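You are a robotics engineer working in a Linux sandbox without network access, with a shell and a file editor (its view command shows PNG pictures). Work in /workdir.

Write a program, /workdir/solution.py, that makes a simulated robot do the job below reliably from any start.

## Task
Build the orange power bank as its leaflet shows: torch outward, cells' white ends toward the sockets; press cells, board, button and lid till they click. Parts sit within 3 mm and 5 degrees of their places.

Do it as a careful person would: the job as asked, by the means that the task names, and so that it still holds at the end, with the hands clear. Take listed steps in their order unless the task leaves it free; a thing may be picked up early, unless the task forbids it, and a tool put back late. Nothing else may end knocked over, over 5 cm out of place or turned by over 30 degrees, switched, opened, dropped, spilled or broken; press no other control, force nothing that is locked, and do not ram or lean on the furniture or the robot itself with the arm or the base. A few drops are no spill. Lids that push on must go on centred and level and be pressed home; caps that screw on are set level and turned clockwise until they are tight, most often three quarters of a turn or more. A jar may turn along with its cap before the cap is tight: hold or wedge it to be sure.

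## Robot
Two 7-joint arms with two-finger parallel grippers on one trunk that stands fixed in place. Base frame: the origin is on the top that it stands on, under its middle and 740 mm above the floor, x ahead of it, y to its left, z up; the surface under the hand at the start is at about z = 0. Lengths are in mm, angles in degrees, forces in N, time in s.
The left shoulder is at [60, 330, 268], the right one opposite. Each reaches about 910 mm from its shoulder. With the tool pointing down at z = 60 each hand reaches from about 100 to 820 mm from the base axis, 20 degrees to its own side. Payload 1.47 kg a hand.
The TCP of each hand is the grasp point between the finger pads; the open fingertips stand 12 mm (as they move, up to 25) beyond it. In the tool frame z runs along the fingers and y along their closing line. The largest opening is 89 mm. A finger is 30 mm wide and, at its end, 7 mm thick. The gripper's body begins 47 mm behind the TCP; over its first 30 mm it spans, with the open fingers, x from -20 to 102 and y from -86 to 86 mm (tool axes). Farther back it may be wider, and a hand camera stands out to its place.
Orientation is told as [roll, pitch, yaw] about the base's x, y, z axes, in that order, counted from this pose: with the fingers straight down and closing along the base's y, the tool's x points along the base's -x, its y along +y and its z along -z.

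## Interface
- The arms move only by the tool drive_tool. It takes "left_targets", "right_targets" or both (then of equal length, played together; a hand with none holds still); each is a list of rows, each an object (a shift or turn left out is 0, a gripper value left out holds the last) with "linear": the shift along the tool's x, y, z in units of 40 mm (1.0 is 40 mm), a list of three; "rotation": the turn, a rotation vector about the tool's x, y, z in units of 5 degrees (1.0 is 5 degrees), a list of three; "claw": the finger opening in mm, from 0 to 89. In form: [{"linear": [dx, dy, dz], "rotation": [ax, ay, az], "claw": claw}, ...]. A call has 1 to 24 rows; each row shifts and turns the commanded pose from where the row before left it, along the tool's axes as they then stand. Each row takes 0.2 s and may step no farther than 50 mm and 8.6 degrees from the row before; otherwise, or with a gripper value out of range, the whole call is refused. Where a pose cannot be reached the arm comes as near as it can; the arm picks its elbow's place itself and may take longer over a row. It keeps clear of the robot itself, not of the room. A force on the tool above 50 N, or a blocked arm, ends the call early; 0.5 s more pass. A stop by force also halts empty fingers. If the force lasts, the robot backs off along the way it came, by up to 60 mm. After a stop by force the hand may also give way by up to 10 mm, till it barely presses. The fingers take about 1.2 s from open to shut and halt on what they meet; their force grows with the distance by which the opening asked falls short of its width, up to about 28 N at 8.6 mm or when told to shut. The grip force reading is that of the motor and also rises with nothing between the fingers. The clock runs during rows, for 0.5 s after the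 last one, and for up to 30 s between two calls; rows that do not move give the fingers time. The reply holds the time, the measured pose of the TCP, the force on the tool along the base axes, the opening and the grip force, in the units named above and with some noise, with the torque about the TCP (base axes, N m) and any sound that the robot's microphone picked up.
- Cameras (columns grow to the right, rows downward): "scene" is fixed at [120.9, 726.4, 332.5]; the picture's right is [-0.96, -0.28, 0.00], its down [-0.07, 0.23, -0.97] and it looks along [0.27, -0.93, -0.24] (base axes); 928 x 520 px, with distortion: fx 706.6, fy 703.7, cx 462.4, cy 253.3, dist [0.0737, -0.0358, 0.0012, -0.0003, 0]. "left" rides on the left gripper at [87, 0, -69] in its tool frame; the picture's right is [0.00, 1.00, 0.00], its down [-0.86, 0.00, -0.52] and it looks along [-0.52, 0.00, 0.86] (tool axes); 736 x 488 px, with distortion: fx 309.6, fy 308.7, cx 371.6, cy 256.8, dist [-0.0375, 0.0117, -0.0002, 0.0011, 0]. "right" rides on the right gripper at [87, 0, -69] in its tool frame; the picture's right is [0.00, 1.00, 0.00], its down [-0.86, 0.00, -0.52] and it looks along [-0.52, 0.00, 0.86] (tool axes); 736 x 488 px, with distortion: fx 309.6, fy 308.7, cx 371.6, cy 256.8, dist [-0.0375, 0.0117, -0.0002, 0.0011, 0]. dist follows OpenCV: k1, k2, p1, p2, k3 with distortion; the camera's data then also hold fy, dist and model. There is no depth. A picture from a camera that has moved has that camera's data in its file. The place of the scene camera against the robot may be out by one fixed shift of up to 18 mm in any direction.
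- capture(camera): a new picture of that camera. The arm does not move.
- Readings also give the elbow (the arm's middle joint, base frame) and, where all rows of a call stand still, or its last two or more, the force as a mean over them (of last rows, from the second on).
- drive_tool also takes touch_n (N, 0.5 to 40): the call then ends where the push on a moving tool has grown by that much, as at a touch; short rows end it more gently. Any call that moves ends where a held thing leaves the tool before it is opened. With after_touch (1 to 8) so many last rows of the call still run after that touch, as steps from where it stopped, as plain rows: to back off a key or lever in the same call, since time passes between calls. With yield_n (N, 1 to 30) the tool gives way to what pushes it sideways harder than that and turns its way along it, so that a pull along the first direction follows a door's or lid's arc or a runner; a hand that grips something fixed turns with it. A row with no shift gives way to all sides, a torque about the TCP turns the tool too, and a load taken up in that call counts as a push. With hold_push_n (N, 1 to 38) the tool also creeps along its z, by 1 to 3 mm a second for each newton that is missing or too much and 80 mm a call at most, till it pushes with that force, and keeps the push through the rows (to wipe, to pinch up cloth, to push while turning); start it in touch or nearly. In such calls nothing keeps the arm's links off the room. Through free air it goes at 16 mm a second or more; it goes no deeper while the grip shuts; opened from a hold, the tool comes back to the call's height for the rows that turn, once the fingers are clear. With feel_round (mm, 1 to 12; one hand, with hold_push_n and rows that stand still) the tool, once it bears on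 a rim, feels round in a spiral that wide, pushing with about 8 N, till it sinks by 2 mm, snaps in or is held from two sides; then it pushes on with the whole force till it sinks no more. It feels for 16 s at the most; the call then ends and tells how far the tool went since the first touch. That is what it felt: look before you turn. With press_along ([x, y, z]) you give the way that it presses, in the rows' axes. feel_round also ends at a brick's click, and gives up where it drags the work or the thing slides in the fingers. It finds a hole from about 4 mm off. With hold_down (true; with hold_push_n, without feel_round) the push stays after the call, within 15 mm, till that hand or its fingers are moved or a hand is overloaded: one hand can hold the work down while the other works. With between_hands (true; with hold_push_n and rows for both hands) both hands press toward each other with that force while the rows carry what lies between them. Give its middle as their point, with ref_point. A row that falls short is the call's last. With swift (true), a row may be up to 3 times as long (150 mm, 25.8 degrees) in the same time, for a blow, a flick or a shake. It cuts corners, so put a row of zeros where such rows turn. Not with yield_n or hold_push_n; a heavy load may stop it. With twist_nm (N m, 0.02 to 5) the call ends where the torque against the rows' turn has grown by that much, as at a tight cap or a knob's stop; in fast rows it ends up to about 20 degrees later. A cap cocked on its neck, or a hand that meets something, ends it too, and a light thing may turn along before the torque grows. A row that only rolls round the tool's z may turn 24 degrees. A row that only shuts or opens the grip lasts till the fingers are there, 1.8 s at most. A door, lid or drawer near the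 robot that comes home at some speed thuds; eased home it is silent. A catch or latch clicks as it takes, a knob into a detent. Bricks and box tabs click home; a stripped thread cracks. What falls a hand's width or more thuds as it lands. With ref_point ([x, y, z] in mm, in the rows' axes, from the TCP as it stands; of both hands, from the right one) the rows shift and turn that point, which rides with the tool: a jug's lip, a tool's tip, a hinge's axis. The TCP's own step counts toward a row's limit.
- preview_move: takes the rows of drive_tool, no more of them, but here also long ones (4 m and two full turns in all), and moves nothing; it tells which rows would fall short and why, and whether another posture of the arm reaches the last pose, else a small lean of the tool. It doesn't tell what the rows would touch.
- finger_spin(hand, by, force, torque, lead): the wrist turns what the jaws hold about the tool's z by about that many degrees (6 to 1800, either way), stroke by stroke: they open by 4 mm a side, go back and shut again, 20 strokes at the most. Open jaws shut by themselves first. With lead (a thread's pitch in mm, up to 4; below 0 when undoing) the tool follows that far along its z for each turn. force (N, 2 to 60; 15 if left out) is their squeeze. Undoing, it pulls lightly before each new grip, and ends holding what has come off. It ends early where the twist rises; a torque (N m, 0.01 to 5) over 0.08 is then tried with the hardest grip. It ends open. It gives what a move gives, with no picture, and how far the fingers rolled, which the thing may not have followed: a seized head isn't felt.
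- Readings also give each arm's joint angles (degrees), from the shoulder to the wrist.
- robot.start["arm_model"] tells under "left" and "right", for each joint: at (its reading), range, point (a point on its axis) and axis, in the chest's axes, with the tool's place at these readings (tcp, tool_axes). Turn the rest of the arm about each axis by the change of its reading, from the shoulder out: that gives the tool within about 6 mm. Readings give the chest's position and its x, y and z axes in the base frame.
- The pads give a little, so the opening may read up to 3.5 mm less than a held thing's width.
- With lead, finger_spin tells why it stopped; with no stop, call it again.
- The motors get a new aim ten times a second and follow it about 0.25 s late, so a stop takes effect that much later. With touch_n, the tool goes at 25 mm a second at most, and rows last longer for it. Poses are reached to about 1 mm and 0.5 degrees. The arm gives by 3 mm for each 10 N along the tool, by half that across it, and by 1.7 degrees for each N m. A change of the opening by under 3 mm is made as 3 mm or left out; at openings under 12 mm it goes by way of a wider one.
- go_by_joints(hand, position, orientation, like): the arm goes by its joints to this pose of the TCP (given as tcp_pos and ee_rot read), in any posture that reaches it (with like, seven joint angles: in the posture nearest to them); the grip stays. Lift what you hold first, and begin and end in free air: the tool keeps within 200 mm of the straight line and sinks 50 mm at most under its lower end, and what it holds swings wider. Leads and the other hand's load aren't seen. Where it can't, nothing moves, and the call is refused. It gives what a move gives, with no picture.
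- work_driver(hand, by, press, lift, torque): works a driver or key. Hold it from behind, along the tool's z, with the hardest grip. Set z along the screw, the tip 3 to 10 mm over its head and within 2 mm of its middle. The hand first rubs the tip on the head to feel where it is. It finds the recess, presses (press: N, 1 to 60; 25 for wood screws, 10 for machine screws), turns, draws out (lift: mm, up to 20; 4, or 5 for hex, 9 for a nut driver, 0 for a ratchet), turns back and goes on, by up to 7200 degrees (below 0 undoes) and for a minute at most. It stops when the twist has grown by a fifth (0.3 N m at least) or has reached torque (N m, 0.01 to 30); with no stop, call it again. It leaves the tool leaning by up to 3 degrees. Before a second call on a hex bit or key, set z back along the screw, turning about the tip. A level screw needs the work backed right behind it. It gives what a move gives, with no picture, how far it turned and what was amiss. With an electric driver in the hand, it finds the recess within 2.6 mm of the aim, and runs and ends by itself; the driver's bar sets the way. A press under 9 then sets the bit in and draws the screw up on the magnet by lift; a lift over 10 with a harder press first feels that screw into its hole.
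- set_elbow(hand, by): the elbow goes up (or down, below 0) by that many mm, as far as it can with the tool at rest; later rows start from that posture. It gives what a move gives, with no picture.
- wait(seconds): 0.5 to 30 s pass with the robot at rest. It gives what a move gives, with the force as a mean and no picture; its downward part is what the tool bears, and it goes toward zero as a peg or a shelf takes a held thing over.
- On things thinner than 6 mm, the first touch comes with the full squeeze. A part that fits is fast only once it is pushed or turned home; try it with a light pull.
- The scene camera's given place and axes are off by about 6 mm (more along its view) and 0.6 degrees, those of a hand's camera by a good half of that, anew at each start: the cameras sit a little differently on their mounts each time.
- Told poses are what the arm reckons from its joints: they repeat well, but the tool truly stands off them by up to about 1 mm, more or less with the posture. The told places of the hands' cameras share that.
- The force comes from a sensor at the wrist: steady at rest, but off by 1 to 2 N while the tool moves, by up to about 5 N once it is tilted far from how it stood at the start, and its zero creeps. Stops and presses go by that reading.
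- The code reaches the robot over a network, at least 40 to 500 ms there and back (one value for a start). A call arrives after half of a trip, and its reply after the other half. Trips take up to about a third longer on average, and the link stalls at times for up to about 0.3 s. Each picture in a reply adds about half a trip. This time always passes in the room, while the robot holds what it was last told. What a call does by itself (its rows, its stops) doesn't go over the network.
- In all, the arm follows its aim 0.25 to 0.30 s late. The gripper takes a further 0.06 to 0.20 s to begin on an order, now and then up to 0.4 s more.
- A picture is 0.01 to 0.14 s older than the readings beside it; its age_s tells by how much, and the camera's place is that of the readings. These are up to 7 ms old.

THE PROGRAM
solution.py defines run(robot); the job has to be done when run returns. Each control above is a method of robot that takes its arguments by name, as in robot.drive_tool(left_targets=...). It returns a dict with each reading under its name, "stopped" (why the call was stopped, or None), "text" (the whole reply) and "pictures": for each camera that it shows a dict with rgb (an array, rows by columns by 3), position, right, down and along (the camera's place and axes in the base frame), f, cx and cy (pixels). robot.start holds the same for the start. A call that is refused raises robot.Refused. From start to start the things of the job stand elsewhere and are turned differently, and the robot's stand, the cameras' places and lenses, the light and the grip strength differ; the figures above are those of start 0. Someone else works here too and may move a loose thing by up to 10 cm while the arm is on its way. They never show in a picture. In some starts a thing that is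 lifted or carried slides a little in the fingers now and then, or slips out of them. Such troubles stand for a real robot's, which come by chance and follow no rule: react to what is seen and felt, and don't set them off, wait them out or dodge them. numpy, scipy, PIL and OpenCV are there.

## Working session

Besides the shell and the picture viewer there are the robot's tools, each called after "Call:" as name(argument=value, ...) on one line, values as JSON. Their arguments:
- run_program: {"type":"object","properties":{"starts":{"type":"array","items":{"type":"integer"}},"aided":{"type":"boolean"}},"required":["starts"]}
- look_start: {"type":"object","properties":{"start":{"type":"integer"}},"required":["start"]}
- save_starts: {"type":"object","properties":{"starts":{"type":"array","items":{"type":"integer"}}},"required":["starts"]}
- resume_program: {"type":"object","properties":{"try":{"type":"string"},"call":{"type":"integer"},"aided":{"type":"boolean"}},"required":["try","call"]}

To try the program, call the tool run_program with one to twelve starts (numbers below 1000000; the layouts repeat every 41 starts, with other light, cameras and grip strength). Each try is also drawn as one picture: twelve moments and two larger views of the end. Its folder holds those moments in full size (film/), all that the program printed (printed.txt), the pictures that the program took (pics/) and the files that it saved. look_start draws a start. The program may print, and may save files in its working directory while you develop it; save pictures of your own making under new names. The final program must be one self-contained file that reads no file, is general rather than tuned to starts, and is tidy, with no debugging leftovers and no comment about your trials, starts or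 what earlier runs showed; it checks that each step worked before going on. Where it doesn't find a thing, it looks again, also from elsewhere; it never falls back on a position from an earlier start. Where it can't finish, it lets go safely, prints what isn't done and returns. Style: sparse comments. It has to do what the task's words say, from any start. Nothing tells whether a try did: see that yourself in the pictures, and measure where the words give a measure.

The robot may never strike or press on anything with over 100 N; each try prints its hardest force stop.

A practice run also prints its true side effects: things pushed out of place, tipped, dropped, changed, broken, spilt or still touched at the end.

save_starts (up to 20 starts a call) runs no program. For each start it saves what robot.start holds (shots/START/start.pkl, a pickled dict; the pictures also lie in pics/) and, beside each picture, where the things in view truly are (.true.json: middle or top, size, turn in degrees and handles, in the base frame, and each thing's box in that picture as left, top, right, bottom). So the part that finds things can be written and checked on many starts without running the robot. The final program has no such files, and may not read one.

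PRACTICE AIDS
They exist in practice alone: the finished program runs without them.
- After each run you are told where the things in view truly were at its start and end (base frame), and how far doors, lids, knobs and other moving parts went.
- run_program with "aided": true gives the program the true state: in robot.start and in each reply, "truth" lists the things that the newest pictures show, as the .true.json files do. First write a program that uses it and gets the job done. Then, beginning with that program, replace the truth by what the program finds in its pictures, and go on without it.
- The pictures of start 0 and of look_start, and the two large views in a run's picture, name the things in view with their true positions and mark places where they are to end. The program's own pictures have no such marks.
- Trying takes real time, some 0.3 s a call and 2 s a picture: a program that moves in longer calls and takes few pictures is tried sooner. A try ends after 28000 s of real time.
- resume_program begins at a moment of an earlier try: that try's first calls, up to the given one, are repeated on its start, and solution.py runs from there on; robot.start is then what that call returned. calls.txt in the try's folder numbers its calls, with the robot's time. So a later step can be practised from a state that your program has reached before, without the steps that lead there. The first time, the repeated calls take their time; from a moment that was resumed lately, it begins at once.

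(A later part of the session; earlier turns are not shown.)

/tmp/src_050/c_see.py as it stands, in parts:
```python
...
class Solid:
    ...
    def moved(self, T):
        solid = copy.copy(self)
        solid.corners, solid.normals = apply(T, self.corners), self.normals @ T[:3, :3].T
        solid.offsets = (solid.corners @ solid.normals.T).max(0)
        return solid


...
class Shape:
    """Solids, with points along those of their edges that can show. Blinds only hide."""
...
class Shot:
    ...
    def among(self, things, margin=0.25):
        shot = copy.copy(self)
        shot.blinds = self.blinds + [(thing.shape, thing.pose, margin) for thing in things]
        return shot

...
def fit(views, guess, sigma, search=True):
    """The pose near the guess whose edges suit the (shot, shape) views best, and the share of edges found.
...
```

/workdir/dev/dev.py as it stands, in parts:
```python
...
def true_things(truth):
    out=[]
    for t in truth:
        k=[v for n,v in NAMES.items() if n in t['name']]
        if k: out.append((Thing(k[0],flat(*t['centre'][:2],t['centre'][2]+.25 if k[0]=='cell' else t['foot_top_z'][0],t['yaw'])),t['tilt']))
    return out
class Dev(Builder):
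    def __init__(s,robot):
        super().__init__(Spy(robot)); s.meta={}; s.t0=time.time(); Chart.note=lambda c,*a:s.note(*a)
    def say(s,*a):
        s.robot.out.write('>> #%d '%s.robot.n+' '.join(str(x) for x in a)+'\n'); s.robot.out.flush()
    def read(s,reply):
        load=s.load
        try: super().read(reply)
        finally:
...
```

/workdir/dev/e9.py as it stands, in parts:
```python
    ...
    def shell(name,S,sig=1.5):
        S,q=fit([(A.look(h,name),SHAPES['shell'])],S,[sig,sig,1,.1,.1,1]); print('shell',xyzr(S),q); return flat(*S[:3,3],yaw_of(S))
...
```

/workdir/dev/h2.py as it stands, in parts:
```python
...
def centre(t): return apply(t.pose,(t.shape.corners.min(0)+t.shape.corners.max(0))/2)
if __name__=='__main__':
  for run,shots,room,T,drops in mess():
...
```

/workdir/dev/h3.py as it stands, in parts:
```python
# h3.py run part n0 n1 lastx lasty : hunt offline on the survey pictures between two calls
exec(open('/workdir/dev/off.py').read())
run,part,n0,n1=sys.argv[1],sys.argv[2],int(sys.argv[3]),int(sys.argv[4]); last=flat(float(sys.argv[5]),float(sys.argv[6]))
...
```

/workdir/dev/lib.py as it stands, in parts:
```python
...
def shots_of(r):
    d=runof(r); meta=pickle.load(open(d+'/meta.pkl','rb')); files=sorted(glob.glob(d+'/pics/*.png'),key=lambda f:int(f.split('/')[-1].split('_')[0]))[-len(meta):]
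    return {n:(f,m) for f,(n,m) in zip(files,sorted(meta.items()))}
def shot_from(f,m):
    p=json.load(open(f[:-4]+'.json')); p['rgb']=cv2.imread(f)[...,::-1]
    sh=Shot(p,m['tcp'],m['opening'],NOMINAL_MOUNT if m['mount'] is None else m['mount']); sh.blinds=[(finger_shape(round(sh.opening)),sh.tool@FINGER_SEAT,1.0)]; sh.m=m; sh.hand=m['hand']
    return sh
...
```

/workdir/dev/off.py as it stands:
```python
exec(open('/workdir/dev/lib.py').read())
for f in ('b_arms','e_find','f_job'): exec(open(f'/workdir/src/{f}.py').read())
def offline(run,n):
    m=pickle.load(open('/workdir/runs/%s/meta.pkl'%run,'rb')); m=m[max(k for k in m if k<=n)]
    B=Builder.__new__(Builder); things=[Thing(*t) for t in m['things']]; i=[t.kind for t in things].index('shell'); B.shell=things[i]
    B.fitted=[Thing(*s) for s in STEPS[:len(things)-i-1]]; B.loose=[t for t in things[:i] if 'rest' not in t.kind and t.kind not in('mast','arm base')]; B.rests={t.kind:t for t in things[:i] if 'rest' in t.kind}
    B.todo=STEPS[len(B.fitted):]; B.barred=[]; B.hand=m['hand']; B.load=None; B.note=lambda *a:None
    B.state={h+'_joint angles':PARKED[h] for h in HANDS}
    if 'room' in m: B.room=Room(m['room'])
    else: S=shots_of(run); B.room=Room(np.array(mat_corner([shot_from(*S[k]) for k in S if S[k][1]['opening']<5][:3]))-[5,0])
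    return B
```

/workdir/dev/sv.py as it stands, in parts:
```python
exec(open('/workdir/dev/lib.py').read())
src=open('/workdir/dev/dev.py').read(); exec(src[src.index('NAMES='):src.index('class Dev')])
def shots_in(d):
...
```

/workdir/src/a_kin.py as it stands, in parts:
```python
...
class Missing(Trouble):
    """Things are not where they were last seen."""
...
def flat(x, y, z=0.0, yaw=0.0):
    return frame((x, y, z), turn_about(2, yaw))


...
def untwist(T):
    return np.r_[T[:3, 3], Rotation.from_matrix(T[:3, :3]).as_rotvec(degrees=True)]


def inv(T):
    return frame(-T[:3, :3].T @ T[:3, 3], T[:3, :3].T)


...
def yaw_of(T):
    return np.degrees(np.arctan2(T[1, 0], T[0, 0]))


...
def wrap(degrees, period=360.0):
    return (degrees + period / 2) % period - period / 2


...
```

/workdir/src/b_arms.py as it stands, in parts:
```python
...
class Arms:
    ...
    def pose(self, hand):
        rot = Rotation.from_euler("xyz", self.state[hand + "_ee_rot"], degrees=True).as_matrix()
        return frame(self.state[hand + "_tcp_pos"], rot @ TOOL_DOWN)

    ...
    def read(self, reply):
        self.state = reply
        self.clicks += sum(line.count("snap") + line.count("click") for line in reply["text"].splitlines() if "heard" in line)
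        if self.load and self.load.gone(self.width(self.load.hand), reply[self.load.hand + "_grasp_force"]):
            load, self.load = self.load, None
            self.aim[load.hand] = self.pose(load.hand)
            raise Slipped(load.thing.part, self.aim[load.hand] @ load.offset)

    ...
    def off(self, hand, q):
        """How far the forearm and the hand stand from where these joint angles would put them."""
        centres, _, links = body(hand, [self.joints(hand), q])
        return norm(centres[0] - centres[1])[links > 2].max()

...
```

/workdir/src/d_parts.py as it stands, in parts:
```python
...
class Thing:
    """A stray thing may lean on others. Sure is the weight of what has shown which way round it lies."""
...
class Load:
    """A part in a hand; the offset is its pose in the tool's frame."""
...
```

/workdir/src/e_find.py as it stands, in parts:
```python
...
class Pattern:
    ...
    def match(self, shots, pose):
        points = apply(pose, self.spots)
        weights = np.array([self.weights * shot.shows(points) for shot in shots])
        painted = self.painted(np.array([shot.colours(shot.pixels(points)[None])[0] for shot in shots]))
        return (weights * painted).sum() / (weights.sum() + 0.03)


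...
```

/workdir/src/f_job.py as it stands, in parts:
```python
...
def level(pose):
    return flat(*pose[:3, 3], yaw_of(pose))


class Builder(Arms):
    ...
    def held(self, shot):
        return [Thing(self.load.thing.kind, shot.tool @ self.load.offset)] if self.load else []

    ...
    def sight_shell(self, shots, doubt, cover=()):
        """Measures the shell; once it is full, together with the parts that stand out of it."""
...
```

View /workdir/pics/t.png

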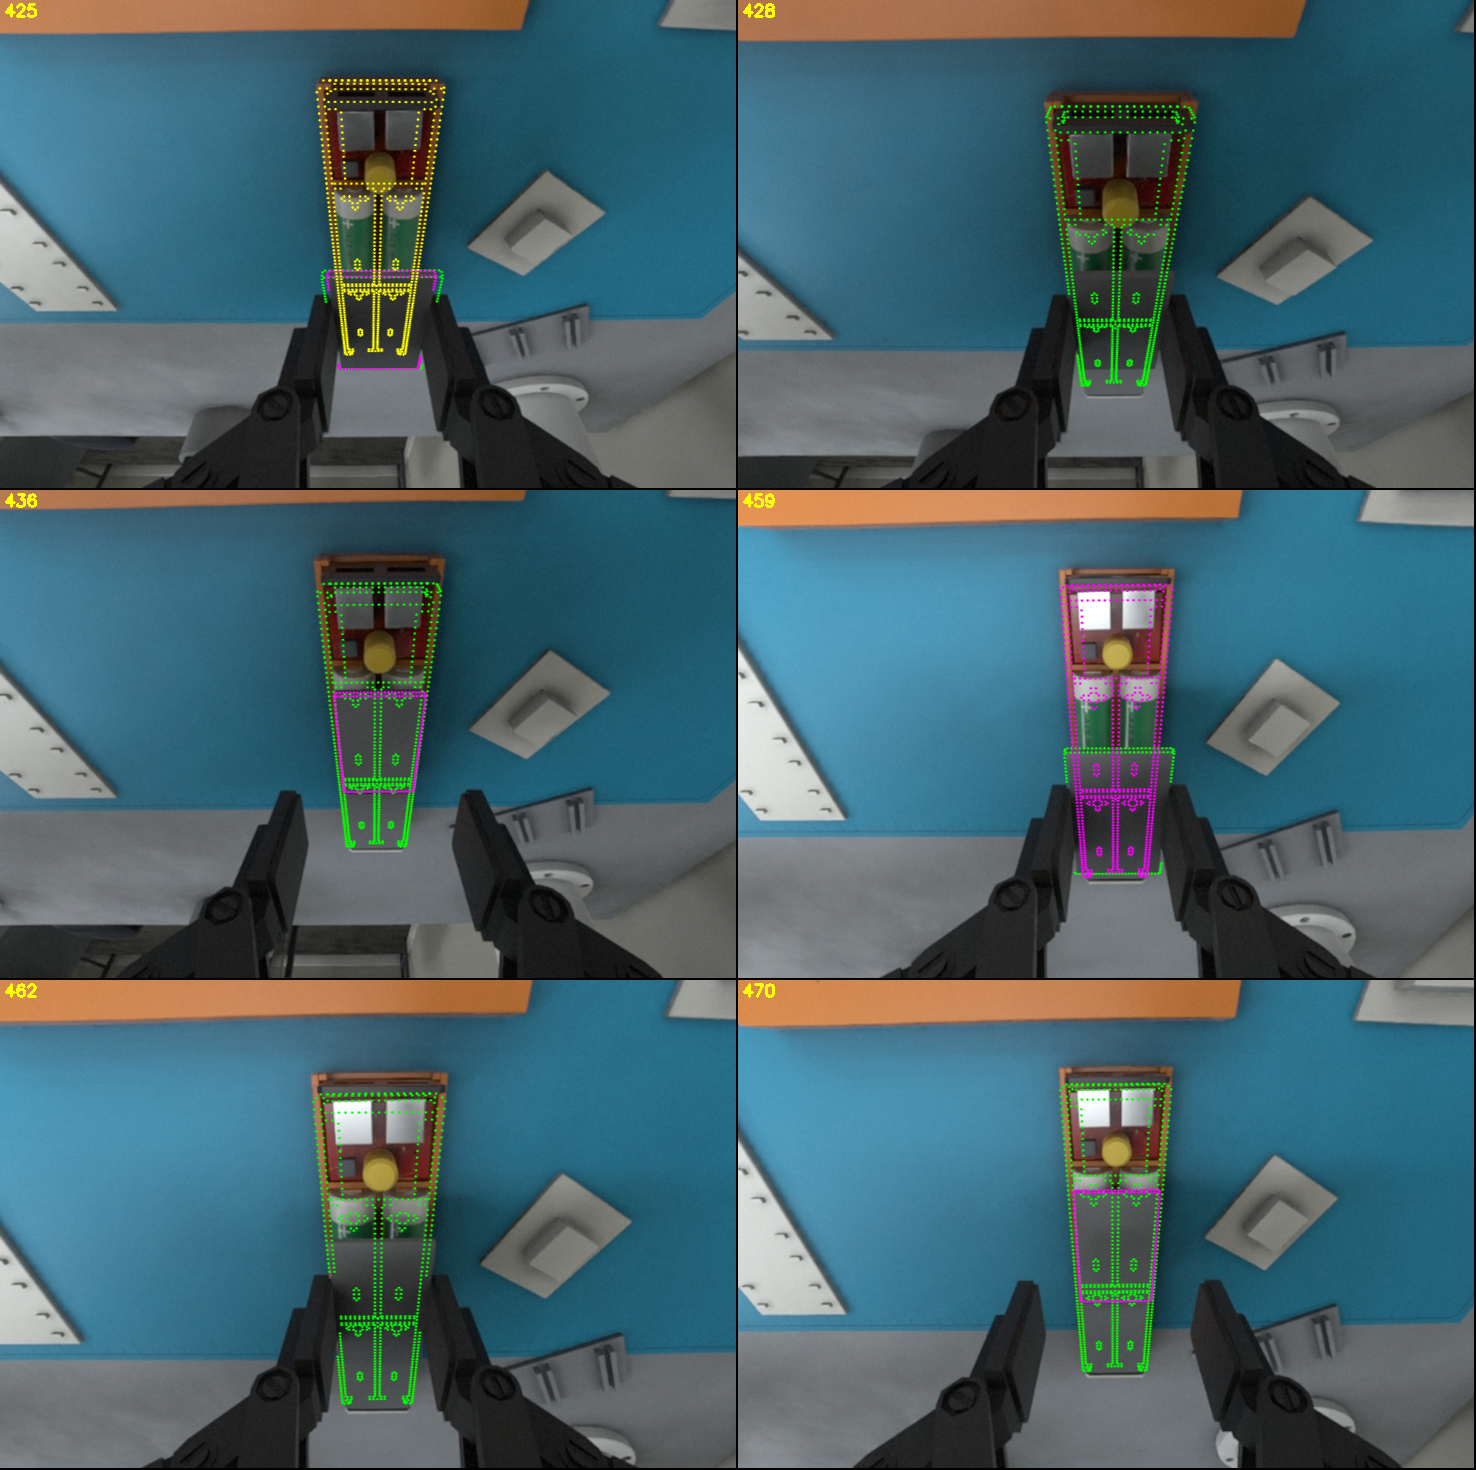

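```bash
cd /workdir && cat src/c_see.py
```

```text
# ---------------------------------------------------------------- shapes

class Solid:
    """A convex prism: an anticlockwise outline drawn out along one axis."""

    def __init__(self, outline, low, high, axis=2, paint="orange", smooth=False):
        outline, n = np.asarray(outline, float), len(outline)
        order = np.argsort([(axis + 1) % 3, (axis + 2) % 3, axis])
        side = unit(np.roll(outline, -1, 0) - outline)
        self.corners = np.vstack([np.c_[outline, np.full(n, h)] for h in (low, high)])[:, order]
        self.normals = np.vstack([np.c_[side[:, 1], -side[:, 0], np.zeros(n)], -UP, UP])[:, order]
        self.offsets = (self.corners @ self.normals.T).max(0)
        self.paint = paint
        self.edges = []
        for i in range(n):
            j = (i + 1) % n
            self.edges += [(i, j, i, n, False), (n + i, n + j, i, n + 1, False), (j, n + j, i, j, smooth)]

    def moved(self, T):
        solid = copy.copy(self)
        solid.corners, solid.normals = apply(T, self.corners), self.normals @ T[:3, :3].T
        solid.offsets = (solid.corners @ solid.normals.T).max(0)
        return solid


def box(x, y, z, paint="orange"):
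    (x0, x1), (y0, y1) = sorted(x), sorted(y)
    return Solid([(x0, y0), (x1, y0), (x1, y1), (x0, y1)], min(z), max(z), 2, paint)


def drum(radius, span, axis, paint, centre=(0, 0), sides=24):
    a = np.linspace(0, 2 * np.pi, sides, endpoint=False)
    return Solid(radius * np.c_[np.cos(a), np.sin(a)] + centre, *sorted(span), axis, paint, smooth=True)


def slab(u, v, cut, span, axis, paint, facets=1):
    """A rectangle with its corners cut or rounded, drawn out along an axis."""
    outline = []
    for k, centre in enumerate([(u[1] - cut, v[1] - cut), (u[0] + cut, v[1] - cut), (u[0] + cut, v[0] + cut), (u[1] - cut, v[0] + cut)]):
        a = np.radians(90 * k + np.linspace(0, 90, facets + 1))
        outline += list(centre + cut * np.c_[np.cos(a), np.sin(a)])
    return Solid(outline, *sorted(span), axis, paint, smooth=facets > 1)


class Shape:
    """Solids, with points along those of their edges that can show. Blinds only hide."""

    def __init__(self, solids, spacing=2.0, blinds=()):
        self.solids = solids
        every = list(solids) + list(blinds)
        self.normals = np.vstack([s.normals for s in every])
        self.offsets = np.concatenate([s.offsets for s in every])
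        self.firsts = np.cumsum([0] + [len(s.offsets) for s in every[:-1]])
        self.corners = np.vstack([s.corners for s in solids])
        self.hull = np.vstack([s.corners for s in every])
        rows, base = [], 0
        for k, s in enumerate(solids):
            for a, b, f, g, smooth in s.edges:
                count = max(1, int(round(norm(s.corners[a] - s.corners[b]) / spacing)))
                rows += [(base + a, base + b, self.firsts[k] + f, self.firsts[k] + g, smooth, k, (i + 0.5) / count) for i in range(count)]
            base += len(s.corners)
        rows = np.array(rows)
        a, b, f, g = rows[:, :4].astype(int).T
        points = self.corners[a] + rows[:, 6:] * (self.corners[b] - self.corners[a])
        beside = [self.distance(points + 0.08 * (p * self.normals[f] + q * self.normals[g])) < 0 for p, q in ((1, -1), (-1, 1), (1, 1))]
        keep = ~np.any(beside, 0)
        self.ends, self.share, self.points = np.c_[a, b][keep], rows[keep, 6:], points[keep]
        self.tangents = unit(self.corners[b] - self.corners[a])[keep]
        self.faces = np.stack([self.normals[f], self.normals[g]], 1)[keep]
        self.smooth = rows[keep, 4] > 0
        self.paints = np.array([s.paint for s in solids])[rows[keep, 5].astype(int)]

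    def distance(self, points):
        return np.maximum.reduceat(points @ self.normals.T - self.offsets, self.firsts, 1).min(1)

    def hides(self, eye, points, margin=-0.05):
        """Whether the shape, grown by the margin, stands between the eye and each point."""
        out = (points @ self.normals.T - self.offsets - margin).astype(np.float32)
        rate = ((eye - points) @ self.normals.T).astype(np.float32)
        rate[rate == 0] = 1e-6
        t = -out / rate
        enter = np.maximum.reduceat(np.where(rate < 0, t, 0), self.firsts, 1)
        leave = np.minimum.reduceat(np.where(rate > 0, t, 1), self.firsts, 1)
        return (enter < leave).any(1)


# ---------------------------------------------------------------- cameras

NOMINAL_MOUNT = frame((86.8, 0, -68.8), turn_about(1, -31.15) @ turn_about(2, 90))


def sample(image, uv):
    grid = uv.reshape(len(uv), -1, 2).astype(np.float32)
    return cv2.remap(image, grid, None, cv2.INTER_LINEAR, borderMode=cv2.BORDER_REPLICATE).reshape(uv.shape[:-1] + (3,))


class Shot:
    """A hand camera's picture, with the tool's pose and opening as it was taken."""

    def __init__(self, picture, tcp, opening, mount):
        self.rgb = np.asarray(picture["rgb"], np.float32)
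        axes = Rotation.from_matrix(np.array([picture[k] for k in ("right", "down", "along")], float).T).as_matrix()
        self.tool = frame(tcp, axes @ NOMINAL_MOUNT[:3, :3].T)
        self.camera = self.tool @ mount
        self.opening = opening
        self.focal = np.array([picture["f"], picture.get("fy", picture["f"])], float)
        self.centre = np.array([picture["cx"], picture["cy"]], float)
        self.dist = np.array(picture.get("dist", np.zeros(5)), float)
        self.size = np.array(self.rgb.shape[1::-1])
        self.blinds = []

    def among(self, things, margin=0.25):
        shot = copy.copy(self)
        shot.blinds = self.blinds + [(thing.shape, thing.pose, margin) for thing in things]
        return shot

    def pixels(self, points):
        c = (points - self.camera[:3, 3]) @ self.camera[:3, :3]
        x, y = np.moveaxis(np.clip(c[..., :2] / np.maximum(c[..., 2:], 1), -2.5, 2.5), -1, 0)
        k1, k2, p1, p2, k3 = self.dist
        r = np.minimum(x * x + y * y, 3)
        gain = 1 + r * (k1 + r * (k2 + r * k3))
        return np.stack([x * gain + 2 * p1 * x * y + p2 * (r + 2 * x * x),
                         y * gain + p1 * (r + 2 * y * y) + 2 * p2 * x * y], -1) * self.focal + self.centre

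    def colours(self, uv):
        return sample(self.rgb, uv)

    def shows(self, points):
        uv = self.pixels(points)
        seen = ((uv > 4) & (uv < self.size - 5)).all(1)
        for shape, pose, margin in self.blinds:
            back = inv(pose)
            seen[seen] = ~shape.hides(apply(back, self.camera[:3, 3]), apply(back, points[seen]), margin)
        return seen


# ---------------------------------------------------------------- fitting

HUES = {"orange": (50, 17), "red": (27, 15), "yellow": (80, 16), "green": (168, 24), "blue": (258, 17), "mat": (220, 18)}

TONES = {"chalk": (75, 110, 900, 999), "foam": (45, 60, 100, 125), "soot": (-9, 0, 55, 75)}  # greys, where the mat shows 90


def ramp(value, low, high):
    return np.clip((value - low) / (high - low), 0, 1)


def likeness(rgb, paint):
    """How well colours go with a paint, from 0 to 1, in light or shade."""
    r, g, b = np.moveaxis(rgb, -1, 0)
    total = r + g + b + 30
    u, v = (r - g) / total, ((r + g) / 2 - b) / total
    chroma = np.hypot(u, v)
    if paint in HUES:
        hue, spread = HUES[paint]
        return ramp(chroma, 0.06, 0.13) * ramp(np.abs(wrap(np.degrees(np.arctan2(v, u)) - hue)), 1.3 * spread, 0.7 * spread)
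    if paint == "black":
        return ramp(total, 260, 150)
    if paint in TONES:
        return ramp(chroma, 0.16, 0.09) * np.interp(rgb.mean(-1), TONES[paint], (0, 1, 1, 0))
    return ramp(chroma, 0.16, 0.09) if paint in ("white", "grey") else np.ones_like(total)


def visible_edges(shot, shape, pose):
    """The edge points in view: their indices, pixels, outward normals and whether they are on the outline."""
    eye = apply(inv(pose), shot.camera[:3, 3])
    sight = unit(eye - shape.points)
    facing = (shape.faces * sight[:, None]).sum(2)
    rim = facing.min(1) <= 0
    index = np.flatnonzero((facing.max(1) > 0) & (rim | ~shape.smooth) & (np.abs((sight * shape.tangents).sum(1)) < 0.95))
    index = index[~shape.hides(eye, shape.points[index])]
    index = index[shot.shows(apply(pose, shape.points[index]))]
    points = shape.points[index]
    side = unit(np.cross(sight[index], shape.tangents[index]))
    side *= np.where((side * shape.faces[index].sum(1)).sum(1) < 0, -1, 1)[:, None]
    uv, ahead, aside = (shot.pixels(apply(pose, p)) for p in (points, points + 0.1 * shape.tangents[index], points + 0.1 * side))
    normal = unit(ahead - uv)[:, ::-1] * [1, -1]
    normal *= np.where((normal * (aside - uv)).sum(1) < 0, -1, 1)[:, None]
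    return index, uv, normal, rim[index] & ~shape.hides(eye, eye + 3 * (points + 0.7 * side - eye))


def edge_evidence(shot, shape, pose, reach):
    """Per edge point: how it moves across its edge with the pose, and places and strengths of edges near it."""
    index, uv, normal, outline = visible_edges(shot, shape, pose)
    keep = outline | (shape.paints[index] != "black")
    index, uv, normal, outline = index[keep], uv[keep], normal[keep], outline[keep]
    steps = np.arange(-reach - 2, reach + 2.1, 0.5)
    if len(index) < 4:
        return np.zeros((0, 6)), *np.zeros((2, 0, len(steps) - 8)), np.zeros(0)
    along = normal[:, None, None, ::-1] * [1, -1] * np.arange(-2.5, 3)[:, None]
    colours = shot.colours(uv[:, None, None] + steps[:, None, None] * normal[:, None, None] + along).mean(2)
    slope = norm(colours[:, 2:] - colours[:, :-2])
    left, mid, right = slope[:, 2:-4], slope[:, 3:-3], slope[:, 4:-2]
    top = (mid > left) & (mid >= right)
    places = steps[4:-4] + top * 0.25 * (left - right) / np.minimum(left - 2 * mid + right, -1e-9)
    inside, outside = colours[:, :-8], colours[:, 8:]
    contrast = (0.6 * mid + 0.15 * norm(outside - inside)) / (colours[:, 4:-4].mean(2) + 30)
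    lighter = (inside - outside).sum(2) / ((inside + outside).sum(2) + 60)
    fitting = np.ones(top.shape)
    for paint in set(shape.paints[index]):
        rows = shape.paints[index] == paint
        near, far = likeness(inside[rows], paint), likeness(outside[rows], paint)
        if paint == "black":
            step = near * ramp(-lighter[rows], 0, 0.1)
        elif paint == "white":
            step = near * np.maximum(ramp(lighter[rows], -0.02, 0.08), 1 - far)
        else:
            step = near * (1 - (0.75 if paint in HUES else 0.3) * far)
        fitting[rows] = np.where(outline[rows, None], step, np.maximum(near, far))
    strength = top * contrast ** 2 / (contrast ** 2 + 0.1 ** 2) * (0.08 + 0.92 * fitting)
    moved = [shot.pixels(apply(pose @ twist(0.01 * d), shape.points[index])) for d in np.eye(6)]
    return ((np.array(moved) - uv) * normal).sum(2).T / 0.01, places, strength, np.where(outline, 1.0, 0.5)


def best_offset(J, strength, weight, sigma, reach):
    """Searches the prior's range for the twist that brings most points onto edges."""
    rng = np.random.default_rng(1)
    leverage = (J @ np.linalg.inv(J.T @ J / len(J) + np.diag(1 / sigma ** 2)) * J).sum(1)
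    some = np.argsort(rng.uniform(size=len(J)) / (leverage + 1e-6))[:300]
    weight = weight * (leverage + 0.5) ** (0.8 if len(J) <= 300 else 0.4)
    J, strength, weight = J[some], strength[some], weight[some]
    tries = np.vstack([np.zeros(6), 1.2 * sigma * rng.normal(size=(900, 6))])
    blur = max(reach / 6, 1.5)
    while True:
        kernel = np.exp(-0.5 * (np.arange(-6 * blur, 6 * blur + 0.1) / (2 * blur)) ** 2)
        spread = ndimage.grey_dilation(np.log(strength + 1e-3), structure=np.log(kernel)[None], mode="constant", cval=-9)
        cell = np.clip(np.rint(2 * (tries @ J.T + reach)), 0, strength.shape[1] - 1).astype(int)
        score = np.exp(spread)[np.arange(len(J)), cell] @ weight / weight.sum() - 0.006 * ((tries / sigma) ** 2).sum(1)
        best = tries[np.argsort(-score)[:30]]
        if blur <= 1.0:
            return best[0]
        jitter = np.linalg.cholesky(np.linalg.inv(J.T @ J / len(J) / (0.6 * blur) ** 2 + np.diag(4 / sigma ** 2)))
        tries = np.vstack([best, np.repeat(best, 15, 0) + rng.normal(size=(450, 6)) @ jitter.T])
        blur = max(1.0, np.round(1.3 * blur) / 2)


def outline_misfit(shot, shape, pose):
    """How badly a shape's outline suits a picture, whatever its exact place in it."""
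    J, places, strength, weight = edge_evidence(shot, shape, pose, 3)
    rows = (weight == 1) & (strength.max(1) > 0.3)
    if rows.sum() < 20:
        return 1.0
    A, offsets = np.c_[J[rows][:, [0, 1, 2, 5]], np.ones(rows.sum())], places[rows, strength[rows].argmax(1)]
    miss = np.zeros(len(A))
    for _ in range(3):
        trust = 1 / np.hypot(1, 2 * miss)
        miss = offsets - A @ np.linalg.lstsq(A * trust[:, None], offsets * trust, rcond=None)[0]
    return np.log1p((miss / 0.3) ** 2).mean()


def fit(views, guess, sigma, search=True):
    """The pose near the guess whose edges suit the (shot, shape) views best, and the share of edges found.

    sigma says how far off the guess may be, along and about its own axes."""
    sigma, x = np.array(sigma, float), np.zeros(6)
    reach, share = 3, 0.0
    if search:
        J = np.vstack([edge_evidence(shot, shape, guess, 0)[0] for shot, shape in views])
        reach = int(np.clip(2.5 * np.percentile(norm(J * sigma), 80), 4, 40)) if len(J) else 4
    for stage in range(4):
        found = [edge_evidence(shot, shape, guess @ twist(x), reach) for shot, shape in views]
        J, places, strength, weight = (np.concatenate(part) for part in zip(*found))
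        if len(J) < 8:
            return guess, 0.0
        if search and stage == 0:
            x, reach = best_offset(J, strength, weight, sigma, reach), 4
            continue
        trust = np.concatenate([np.full(len(f[0]), min(1.0, 70 / max(len(f[0]), 1))) for f in found])
        step = np.zeros(6)
        for blur in ((1.6, 1.3, 1.1), (1.2, 1.0, 0.9), (0.9, 0.8, 0.8))[max(stage - 1, 0)]:
            pull = strength * np.exp(-0.5 * ((places - (J @ step)[:, None]) / blur) ** 2)
            total = pull.sum(1)
            w = trust * total / (total + 0.3)
            target = (pull * places).sum(1) / (total + 1e-9)
            step = np.linalg.solve((J.T * w) @ J + np.diag(1 / sigma ** 2), (J.T * w) @ target - x / sigma ** 2)
        x = x + step
        share = ramp(total, 0.05, 0.4) @ weight / weight.sum()
    return guess @ twist(x), share
```

```bash
cd /workdir && ls runs | cut -c1-3 | uniq -c | tail -15; du -sh runs; cat > dev/shellerr.py <<'E'
import re,glob,sys,numpy as np,collections
st=collections.defaultdict(list)
for d in sorted(glob.glob('/workdir/runs/0[45]*')):
    if int(d.split('/')[-1][:3])<int(sys.argv[1]): continue
    step=0
    try: L=open(d+'/log.txt').read().split('\n')
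    except: continue
    for l in L:
        m=re.search(r'==== STEP (\d+)',l)
        if m: step=int(m[1])
        m=re.match(r'>> #(\d+) shell +\[(.*?)\] ([\d.]+) \| true-fit \[(.*?)\]',l)
        if m:
            e=np.array(m[4].split(),float); mv=np.array(m[2].split(),float)
            st[step].append(np.hypot(*e[:2]))
            if np.hypot(*e[:2])>2.3 and float(m[3])>=0.6: print(d.split('/')[-1],m[1],'step',step,'moved',mv[:2],'share',m[3],'err',e)
for s in sorted(st): print(s,len(st[s]),np.percentile(st[s],[50,90,99]).round(2))
E
python3 dev/shellerr.py 44
```

```text
      8 040
      2 041
      2 042
      8 043
      6 044
      1 045
      4 046
      6 047
      8 048
      5 049
      6 050
      1 051
      1 052
     10 053
      6 054
5.7G	runs
047_start5 467 step 0 moved [0.06 0.25] share 0.75 err [-5.6  2.3  0. ]
047_start6 1008 step 10 moved [ 4.11 -3.97] share 0.9 err [ 3.   2.8 -0.2]
048_start54 527 step 9 moved [1.87 0.13] share 0.99 err [ 0.2  2.9 -0.7]
050_start9 318 step 6 moved [ 1.99 -0.63] share 0.95 err [ 2.3 -0.6 -0.5]
050_start9 325 step 6 moved [ 0.33 -0.48] share 0.96 err [ 2.3 -1.1 -0.4]
054_start92 428 step 10 moved [-3.47  0.03] share 0.84 err [ 4.2 -0.7 -0.9]
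054_start92 436 step 10 moved [-6.    0.22] share 0.95 err [10.2 -1.  -0.8]
054_start92 459 step 10 moved [ 4.41 -0.28] share 0.9 err [ 5.7 -0.7 -0.7]
054_start92 462 step 10 moved [-1.27  0.16] share 0.93 err [ 7.  -0.8 -0.4]
054_start92 470 step 10 moved [ 0.69 -0.06] share 0.83 err [ 6.3 -0.8 -0.6]
0 175 [0.51 1.   1.4 ]
1 152 [0.63 1.   1.38]
2 159 [0.61 1.02 2.03]
3 135 [0.54 0.97 1.34]
4 136 [0.54 1.04 1.39]
5 136 [0.64 1.14 1.5 ]
6 141 [0.58 1.26 2.31]
7 122 [0.58 1.3  1.96]
8 155 [0.57 1.08 1.61]
9 106 [0.55 0.92 1.29]
10 106 [0.57 1.18 7.01]
11 79 [0.51 0.98 2.78]
```

```bash
cd /workdir && cp -r src /tmp/src_054 && cat > dev/sb.py <<'E'
# benchmark of sight_shell: perturbed guesses on recorded shots
exec(open('/workdir/dev/off.py').read())
exec(open('/workdir/dev/dev.py').read().split('class Dev')[0])
import os
def cases(runs,steps):
    for d in runs:
        run=d.split('/')[-1]
        try: S=shots_of(run)
        except Exception: continue
        for n,(f,m) in S.items():
            F=[x for x in m['fits'] if x[0]=='shell']
            T=[t for t,_ in true_things(m['truth']) if t.kind=='shell']
            if not F or not T: continue
            things=[Thing(*t) for t in m['things']]; i=[t.kind for t in things].index('shell'); built=things[i+1:]
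            if len(built) not in steps: continue
            B=Builder.__new__(Builder); B.shell=things[i]; B.note=lambda *a:None
            B.fitted=[Thing(t.kind,inv(B.shell.pose)@t.pose) for t in built]
            B.load=m['load'] and Load(m['hand'],Thing(m['load'][0],np.eye(4)),None,m['load'][1],0)
            cover=[(k,inv(level(F[-1][3]))@a) for w,k,a,b in m['fits'] if w=='check']
            true=T[0].pose.copy(); true[2,3]=F[-1][3][2,3] 
            if abs(wrap(yaw_of(true)-yaw_of(F[-1][3])))>5: continue
            true=flat(*true[:3,3],yaw_of(F[-1][3]))
            yield run,n,B,shot_from(f,m),true,cover
if __name__=='__main__':
    runs=[d for d in sorted(glob.glob('/workdir/runs/0*')) if d.split('/')[-1][:3] in sys.argv[1].split(',')]
    steps=eval(sys.argv[2]); 
    if len(sys.argv)>3: exec(open(sys.argv[3]).read())
    E=[]; t0=time.time()
    for run,n,B,sh,true,cover in cases(runs,steps):
        row=[]
        for dx,dy in ((-4,1),(4,-1)):
            B.shell.pose=true@flat(dx,dy)
            try: B.sight_shell([sh],2.5,[Thing(k,B.shell.pose@T) for k,T in cover]); e=untwist(inv(true)@B.shell.pose)[[0,1,5]]
            except Missing: e=np.full(3,99.)
            row.append(e); E.append(np.r_[len(B.fitted),e])
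        if np.abs(row).max()>2: print(run,n,len(B.fitted),bool(B.load),np.round(row,1).tolist())
    E=np.array(E)
    for s in sorted(set(E[:,0])):
        e=E[E[:,0]==s]; ok=np.abs(e[:,1:3]).max(1)<2
        print(int(s),len(e),'bad',(~ok).sum(),'mean',e[ok,1:].mean(0),'sd',e[ok,1:].std(0))
    print('t',(time.time()-t0)/len(E))
E
timeout 560 python3 dev/sb.py 053,054 'range(7,12)'
```

```text
053_start82 478 9 False [[-1.2, 0.3, -0.0], [6.3, 0.1, 0.1]]
053_start82 501 10 True [[-4.0, 0.6, -0.1], [3.4, 0.5, 0.0]]
053_start82 504 10 True [[-4.0, 0.5, -0.0], [4.0, 0.5, 0.1]]
053_start82 512 10 False [[-2.0, 0.5, -0.0], [-2.7, 0.4, 0.0]]
053_start82 541 11 True [[99.0, 99.0, 99.0], [99.0, 99.0, 99.0]]
053_start83 383 7 True [[-0.6, 0.4, 0.0], [4.6, 0.4, 0.0]]
053_start83 386 7 True [[-0.4, 0.5, 0.0], [4.6, 0.5, 0.0]]
053_start83 394 7 False [[-1.0, 0.3, 0.0], [5.0, 0.3, -0.0]]
053_start83 501 9 True [[-4.1, 0.3, -0.1], [4.0, 0.2, 0.0]]
053_start83 504 9 True [[-0.6, 0.2, -0.0], [4.0, 0.1, 0.0]]
053_start83 512 9 False [[-4.1, 0.1, 0.0], [4.0, 0.1, 0.0]]
053_start83 535 10 True [[-10.0, 0.1, 0.1], [-3.7, 0.1, 0.0]]
053_start83 577 11 True [[99.0, 99.0, 99.0], [99.0, 99.0, 99.0]]
053_start84 365 7 True [[0.0, 0.7, -0.0], [4.4, 0.6, 0.0]]
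053_start84 408 8 True [[-0.1, 0.5, -0.0], [4.7, 0.5, 0.0]]
053_start84 450 9 True [[-4.0, -0.1, 0.0], [4.2, -0.2, 0.0]]
053_start84 453 9 True [[-4.0, -0.2, -0.0], [4.3, -0.2, 0.1]]
053_start84 463 9 False [[-4.1, -0.2, 0.1], [4.0, -0.1, -0.1]]
053_start84 504 10 True [[-3.2, 0.0, 0.0], [-0.1, 0.1, -0.0]]
053_start84 545 11 True [[99.0, 99.0, 99.0], [99.0, 99.0, 99.0]]
053_start84 566 11 True [[99.0, 99.0, 99.0], [99.0, 99.0, 99.0]]
053_start84 590 11 True [[99.0, 99.0, 99.0], [99.0, 99.0, 99.0]]
053_start84 612 11 True [[99.0, 99.0, 99.0], [99.0, 99.0, 99.0]]
053_start84 650 10 False [[-4.3, 0.2, 0.1], [3.8, 0.1, -0.1]]
053_start84 654 10 False [[-2.0, 0.0, 0.1], [4.4, 0.1, -0.1]]
053_start84 690 11 True [[99.0, 99.0, 99.0], [99.0, 99.0, 99.0]]
053_start85 511 10 True [[0.3, 0.2, -0.0], [-2.0, -0.0, 0.1]]
053_start85 559 11 True [[99.0, 99.0, 99.0], [99.0, 99.0, 99.0]]
053_start86 438 9 True [[-1.7, 0.3, 0.0], [4.0, 0.2, -0.1]]
053_start86 441 9 True [[-4.0, 0.0, 0.0], [3.9, -0.0, -0.0]]
053_start86 451 9 False [[-3.0, 0.3, 0.1], [4.0, 0.2, -0.1]]
053_start86 474 10 True [[-0.3, 0.2, -0.0], [-2.4, 0.4, -0.1]]
053_start86 517 11 True [[99.0, 99.0, 99.0], [99.0, 99.0, 99.0]]
053_start87 363 7 True [[-0.8, -0.2, 0.0], [4.0, -0.2, 0.0]]
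053_start87 408 8 True [[-1.2, 0.2, 0.0], [4.8, 0.2, 0.0]]
053_start87 411 8 True [[-4.6, 0.2, -0.0], [5.1, 0.2, 0.0]]
053_start87 591 10 True [[-4.0, 0.1, -0.1], [4.4, 0.1, 0.1]]
053_start87 594 10 True [[-4.0, 0.2, -0.0], [4.2, 0.2, 0.1]]
053_start87 602 10 False [[-3.5, -0.1, -0.0], [4.3, -0.1, 0.1]]
053_start88 327 7 True [[-0.4, 0.3, -0.0], [4.0, 0.3, -0.0]]
053_start88 330 7 True [[-0.3, 0.4, -0.0], [4.8, 0.4, -0.0]]
053_start88 338 7 False [[-0.1, 0.2, 0.0], [3.4, 0.2, 0.0]]
053_start88 390 8 True [[-2.6, -0.0, 0.0], [3.6, -0.0, -0.0]]
053_start88 393 8 True [[-4.1, -0.0, 0.0], [3.9, -0.0, -0.0]]
053_start88 401 8 False [[-3.3, -0.0, 0.0], [4.0, -0.0, -0.0]]
053_start88 439 9 True [[-1.6, 0.5, -0.0], [3.5, 0.4, 0.1]]
053_start88 442 9 True [[-1.4, 0.5, -0.1], [4.0, 0.4, 0.0]]
053_start88 456 9 False [[-1.3, 0.5, 0.0], [3.2, 0.5, -0.0]]
053_start88 479 10 True [[-0.7, 0.1, -0.0], [4.1, 0.3, -0.2]]
053_start88 517 11 True [[99.0, 99.0, 99.0], [99.0, 99.0, 99.0]]
053_start89 419 9 True [[-4.0, 0.1, 0.0], [4.0, 0.0, 0.1]]
053_start89 422 9 True [[-4.0, 0.1, 0.0], [4.0, 0.1, 0.1]]
053_start89 434 9 False [[-4.0, -0.0, 0.1], [4.0, -0.0, -0.1]]
053_start89 472 10 True [[-4.0, -0.3, 0.1], [4.0, -0.3, 0.1]]
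053_start89 475 10 True [[-4.0, -0.1, -0.0], [2.2, 0.0, -0.0]]
053_start89 480 10 True [[-4.0, -0.1, 0.1], [3.5, -0.2, 0.0]]
053_start89 485 10 True [[-4.0, 0.1, -0.0], [4.0, -0.0, 0.0]]
053_start89 492 10 False [[-4.0, 0.2, -0.1], [1.8, 0.1, 0.1]]
053_start89 526 11 True [[99.0, 99.0, 99.0], [99.0, 99.0, 99.0]]
053_start90 382 7 False [[-0.9, -0.6, 0.1], [4.0, -0.6, 0.0]]
053_start90 409 7 True [[-0.2, 0.1, 0.0], [3.8, 0.1, -0.1]]
053_start90 417 7 False [[-0.9, -0.1, 0.1], [3.7, -0.0, -0.0]]
053_start90 496 9 True [[-2.2, -0.4, -0.0], [0.9, -0.4, 0.1]]
053_start90 499 9 True [[-1.4, -0.4, -0.1], [4.4, -0.3, -0.0]]
053_start90 509 9 False [[-2.4, -0.4, -0.0], [4.7, -0.4, -0.0]]
053_start90 533 10 True [[0.7, -0.2, -0.1], [2.6, -0.3, -0.1]]
053_start90 536 10 True [[-10.2, -0.3, 0.2], [-2.3, -0.1, 0.0]]
053_start90 546 10 False [[-5.5, -0.5, 0.1], [2.7, -0.4, -0.0]]
053_start90 570 11 True [[99.0, 99.0, 99.0], [99.0, 99.0, 99.0]]
053_start90 585 11 True [[99.0, 99.0, 99.0], [99.0, 99.0, 99.0]]
053_start91 389 7 True [[0.1, -0.2, -0.0], [4.0, -0.2, -0.0]]
053_start91 404 7 False [[-3.2, 0.7, -0.0], [0.6, 0.7, 0.0]]
053_start91 437 8 True [[-3.9, -0.5, -0.0], [-0.0, -0.5, 0.0]]
053_start91 440 8 True [[-4.8, -0.5, -0.0], [-0.0, -0.6, 0.0]]
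053_start91 450 8 False [[0.0, 0.2, 0.0], [4.1, 0.2, 0.0]]
053_start91 510 10 True [[-4.0, 0.2, -0.1], [4.0, 0.0, -0.1]]
053_start91 513 10 True [[-4.0, 0.2, -0.1], [4.0, 0.1, -0.2]]
053_start91 521 10 False [[-4.1, 0.7, -0.0], [1.5, 0.7, -0.0]]
053_start91 569 10 False [[-10.3, 0.5, 0.0], [0.7, 0.6, -0.0]]
053_start91 605 11 True [[99.0, 99.0, 99.0], [99.0, 99.0, 99.0]]
054_start83 569 7 True [[-0.4, 0.0, 0.0], [4.8, 0.0, -0.0]]
054_start83 572 7 True [[-0.5, -0.1, 0.0], [4.9, -0.0, -0.0]]
054_start83 582 7 False [[-0.5, 0.2, -0.0], [4.6, 0.2, -0.0]]
054_start83 653 9 True [[-3.8, 0.7, -0.0], [3.9, 0.6, 0.0]]
054_start83 656 9 True [[-4.0, 0.5, -0.0], [4.0, 0.5, 0.0]]
054_start83 664 9 False [[-3.6, 0.5, -0.0], [3.6, 0.5, 0.0]]
054_start83 732 11 True [[99.0, 99.0, 99.0], [99.0, 99.0, 99.0]]
054_start84 345 7 True [[-0.1, 0.7, -0.0], [4.1, 0.6, 0.0]]
054_start84 348 7 True [[0.4, 0.7, -0.0], [-2.0, 0.6, 0.0]]
054_start84 388 8 True [[-4.0, 0.1, -0.0], [4.0, 0.1, -0.0]]
054_start84 391 8 True [[0.1, 0.1, -0.0], [4.9, 0.1, -0.0]]
054_start84 430 9 True [[-4.0, -0.2, 0.0], [4.8, -0.3, 0.0]]
054_start84 433 9 True [[-4.0, -0.4, 0.0], [4.1, -0.4, 0.0]]
054_start84 443 9 False [[-4.1, -0.2, 0.2], [4.0, -0.1, 0.0]]
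054_start84 528 10 False [[-0.3, -0.2, 0.1], [4.0, -0.2, -0.0]]
054_start84 532 10 False [[-2.6, -0.2, 0.1], [4.1, -0.2, -0.1]]
054_start92 395 9 True [[-4.4, 0.7, -0.0], [3.9, 0.5, 0.1]]
054_start92 398 9 True [[-3.9, 0.5, 0.0], [4.0, 0.4, 0.0]]
054_start92 406 9 False [[-0.2, 0.5, 0.0], [2.4, 0.5, 0.0]]
054_start92 425 10 True [[-10.0, 0.7, 0.0], [-0.5, 0.5, 0.1]]
054_start92 428 10 True [[-10.0, 0.7, 0.0], [0.5, 0.6, 0.1]]
054_start92 498 11 True [[99.0, 99.0, 99.0], [99.0, 99.0, 99.0]]
054_start92 603 10 False [[-3.9, 0.1, 0.1], [3.9, 0.1, -0.0]]
054_start92 636 10 False [[-3.9, 0.1, -0.0], [1.8, 0.1, -0.0]]
054_start92 648 10 False [[-2.9, -0.1, 0.0], [1.9, -0.1, -0.0]]
054_start92 675 11 True [[99.0, 99.0, 99.0], [99.0, 99.0, 99.0]]
054_start92 690 11 True [[99.0, 99.0, 99.0], [99.0, 99.0, 99.0]]
054_start92 806 10 False [[-3.0, -0.1, 0.0], [1.6, -0.1, -0.0]]
054_start92 832 11 True [[99.0, 99.0, 99.0], [99.0, 99.0, 99.0]]
054_start92 847 11 True [[99.0, 99.0, 99.0], [99.0, 99.0, 99.0]]
054_start92 862 11 True [[99.0, 99.0, 99.0], [99.0, 99.0, 99.0]]
054_start92 879 11 True [[99.0, 99.0, 99.0], [99.0, 99.0, 99.0]]
054_start93 479 10 True [[-4.0, -0.1, -0.0], [4.0, -0.3, 0.0]]
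054_start93 482 10 True [[-4.0, -0.3, 0.1], [1.2, -0.4, 0.2]]
054_start93 494 10 False [[-5.2, -0.4, -0.1], [4.0, -0.5, 0.0]]
054_start93 521 11 True [[99.0, 99.0, 99.0], [99.0, 99.0, 99.0]]
054_start94 413 9 True [[-1.4, -0.3, -0.0], [6.0, -0.4, 0.0]]
054_start94 416 9 True [[-0.6, -0.3, -0.0], [4.0, -0.4, 0.1]]
054_start94 426 9 False [[-1.2, -0.1, -0.0], [5.9, -0.3, 0.0]]
054_start94 445 10 True [[-4.0, -0.2, -0.0], [4.1, -0.3, -0.1]]
054_start94 448 10 True [[-1.7, -0.2, -0.0], [3.9, -0.2, 0.0]]
054_start94 462 10 False [[-1.3, -0.3, -0.0], [4.0, -0.3, -0.0]]
054_start94 488 11 True [[99.0, 99.0, 99.0], [99.0, 99.0, 99.0]]
054_start95 364 7 True [[-0.1, 0.4, -0.0], [4.0, 0.4, -0.0]]
054_start95 372 7 False [[-4.6, 0.0, 0.0], [4.0, 0.1, -0.0]]
054_start95 460 9 True [[-3.8, -0.4, -0.1], [3.9, -0.4, 0.0]]
054_start95 463 9 True [[-4.0, -0.6, -0.0], [3.7, -0.6, -0.0]]
054_start95 471 9 False [[-2.6, -0.2, 0.0], [3.8, -0.2, 0.0]]
054_start95 490 10 True [[0.0, -0.3, -0.0], [-2.8, -0.3, 0.0]]
054_start95 529 11 True [[99.0, 99.0, 99.0], [99.0, 99.0, 99.0]]
7 104 bad 21 mean [0.06 0.23 0.01] sd [0.67 0.34 0.04]
8 96 bad 16 mean [0.18 0.14 0.01] sd [0.52 0.33 0.15]
9 96 bad 56 mean [-0.26 -0.04 -0.01] sd [0.8  0.29 0.03]
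10 134 bad 61 mean [0.1  0.25 0.  ] sd [0.81 0.33 0.07]
11 54 bad 50 mean [ 0.58 -0.01  0.1 ] sd [0.1  0.34 0.18]
t 0.057896230339018764
```

```bash
cd /workdir && cat > /tmp/v1.py <<'E'
import os
KINDS=os.environ.get('K','torch plate,contact plate,socket plate,button,board,cell').split(','); REF=float(os.environ.get('REF',0)); FROM=int(os.environ.get('FROM',0))
def sight_shell(self, shots, doubt, cover=()):
    built = self.built()
    views = [(shot.among(built + self.held(shot) + list(cover), 1.0), self.shell.shape) for shot in shots]
    for thing, placed in zip(self.fitted, built):
        if thing.kind in KINDS and len(built)>=FROM:
            others = [t for t in built if t is not placed] + [self.shell] + list(cover)
            shape = Shape([solid.moved(thing.pose) for solid in thing.shape.solids], 3.0)
            views += [(shot.among(others + self.held(shot), 0.4), shape) for shot in shots]
    pose, share = fit(views, self.shell.pose, [doubt, doubt, 0.8, 0.1, 0.1, doubt / 2])
    for shift in (-6, 6) if share < 0.87 else ():
        rival, rival_share = fit(views, self.shell.pose @ flat(shift, 0), [3, 3, 0.8, 0.1, 0.1, 1.5])
        if rival_share > share + 0.06:
            pose, share = rival, rival_share
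    SH.append(share)
    if REF: pose,_=fit(views[:len(shots)],pose,[REF,1,0.8,0.1,0.1,0.5],False)
    if share < 0.6:
        raise Missing("the shell is not where it was")
    self.shell.pose = level(pose)
Builder.sight_shell=sight_shell; SH=[]
import atexit; atexit.register(lambda:print('shares',np.percentile(SH,[0,1,5,25,50,75])))
E
(timeout 560 python3 dev/sb.py 053,054 'range(7,11)' /tmp/v1.py > /tmp/o1 &  K='torch plate,contact plate,socket plate,button' timeout 560 python3 dev/sb.py 053,054 'range(7,11)' /tmp/v1.py > /tmp/o2; wait); tail -25 /tmp/o1; echo; tail -25 /tmp/o2
```

```text
053_start84 650 10 False [[99.0, 99.0, 99.0], [99.0, 99.0, 99.0]]
053_start91 513 10 True [[-10.0, 0.1, -0.2], [0.2, 0.2, -0.2]]
054_start84 528 10 False [[99.0, 99.0, 99.0], [99.0, 99.0, 99.0]]
054_start92 603 10 False [[99.0, 99.0, 99.0], [99.0, 99.0, 99.0]]
054_start92 636 10 False [[0.3, 0.1, -0.0], [99.0, 99.0, 99.0]]
054_start92 648 10 False [[0.3, -0.1, 0.0], [10.8, -0.1, -0.1]]
7 104 bad 0 mean [-0.07  0.25 -0.  ] sd [0.48 0.34 0.03]
8 96 bad 0 mean [0.08 0.14 0.01] sd [0.49 0.32 0.08]
9 96 bad 0 mean [-0.06  0.    0.01] sd [0.47 0.33 0.05]
10 134 bad 9 mean [0.04 0.15 0.01] sd [0.47 0.37 0.08]
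t 0.29716422391492264
shares [0.43 0.58 0.75 0.85 0.89 0.92]

053_start84 654 10 False [[0.0, 0.1, 0.1], [10.8, 0.0, -0.1]]
053_start91 404 7 False [[-0.1, 0.7, 0.1], [2.1, 0.8, 0.1]]
054_start92 603 10 False [[0.4, 0.1, 0.1], [6.3, 0.1, -0.0]]
7 104 bad 1 mean [-0.02  0.23 -0.  ] sd [0.46 0.34 0.04]
8 96 bad 0 mean [0.16 0.12 0.02] sd [0.54 0.32 0.14]
9 96 bad 0 mean [-0.07  0.   -0.01] sd [0.64 0.33 0.05]
10 134 bad 2 mean [ 0.09  0.14 -0.01] sd [0.54 0.35 0.07]
t 0.17387642250504604
shares [0.61 0.75 0.81 0.88 0.93 0.96]
```

```bash
cd /workdir && (timeout 570 python3 dev/sb.py 053,054 'range(0,7)' > /tmp/o1 &  timeout 570 python3 dev/sb.py 053,054 'range(1,7)' /tmp/v1.py > /tmp/o2; wait); tail -8 /tmp/o1; echo; tail -18 /tmp/o2
```

```text
0 108 bad 0 mean [ 0.01  0.15 -0.  ] sd [0.39 0.39 0.01]
1 106 bad 0 mean [0.05 0.1  0.  ] sd [0.43 0.33 0.  ]
2 118 bad 1 mean [-0.13  0.23  0.  ] sd [0.44 0.34 0.  ]
3 96 bad 1 mean [ 0.19  0.01 -0.  ] sd [0.52 0.36 0.01]
4 98 bad 3 mean [0.03 0.17 0.  ] sd [0.45 0.33 0.03]
5 96 bad 13 mean [-0.01  0.09  0.  ] sd [0.7  0.44 0.02]
6 98 bad 47 mean [-0.05  0.15  0.01] sd [0.94 0.37 0.05]
t 0.15054746369520824

1 106 bad 0 mean [0.02 0.1  0.02] sd [0.44 0.42 0.05]
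2 118 bad 0 mean [-0.16  0.25 -0.01] sd [0.47 0.4  0.05]
3 96 bad 0 mean [0.15 0.01 0.  ] sd [0.5  0.38 0.05]
4 98 bad 0 mean [0.19 0.18 0.  ] sd [0.53 0.34 0.07]
5 96 bad 0 mean [-0.07  0.07  0.  ] sd [0.5  0.42 0.05]
6 98 bad 0 mean [-0.07  0.12 -0.01] sd [0.58 0.38 0.06]
t 0.18247255819295746
shares [0.74 0.79 0.82 0.88 0.92 0.95]
```

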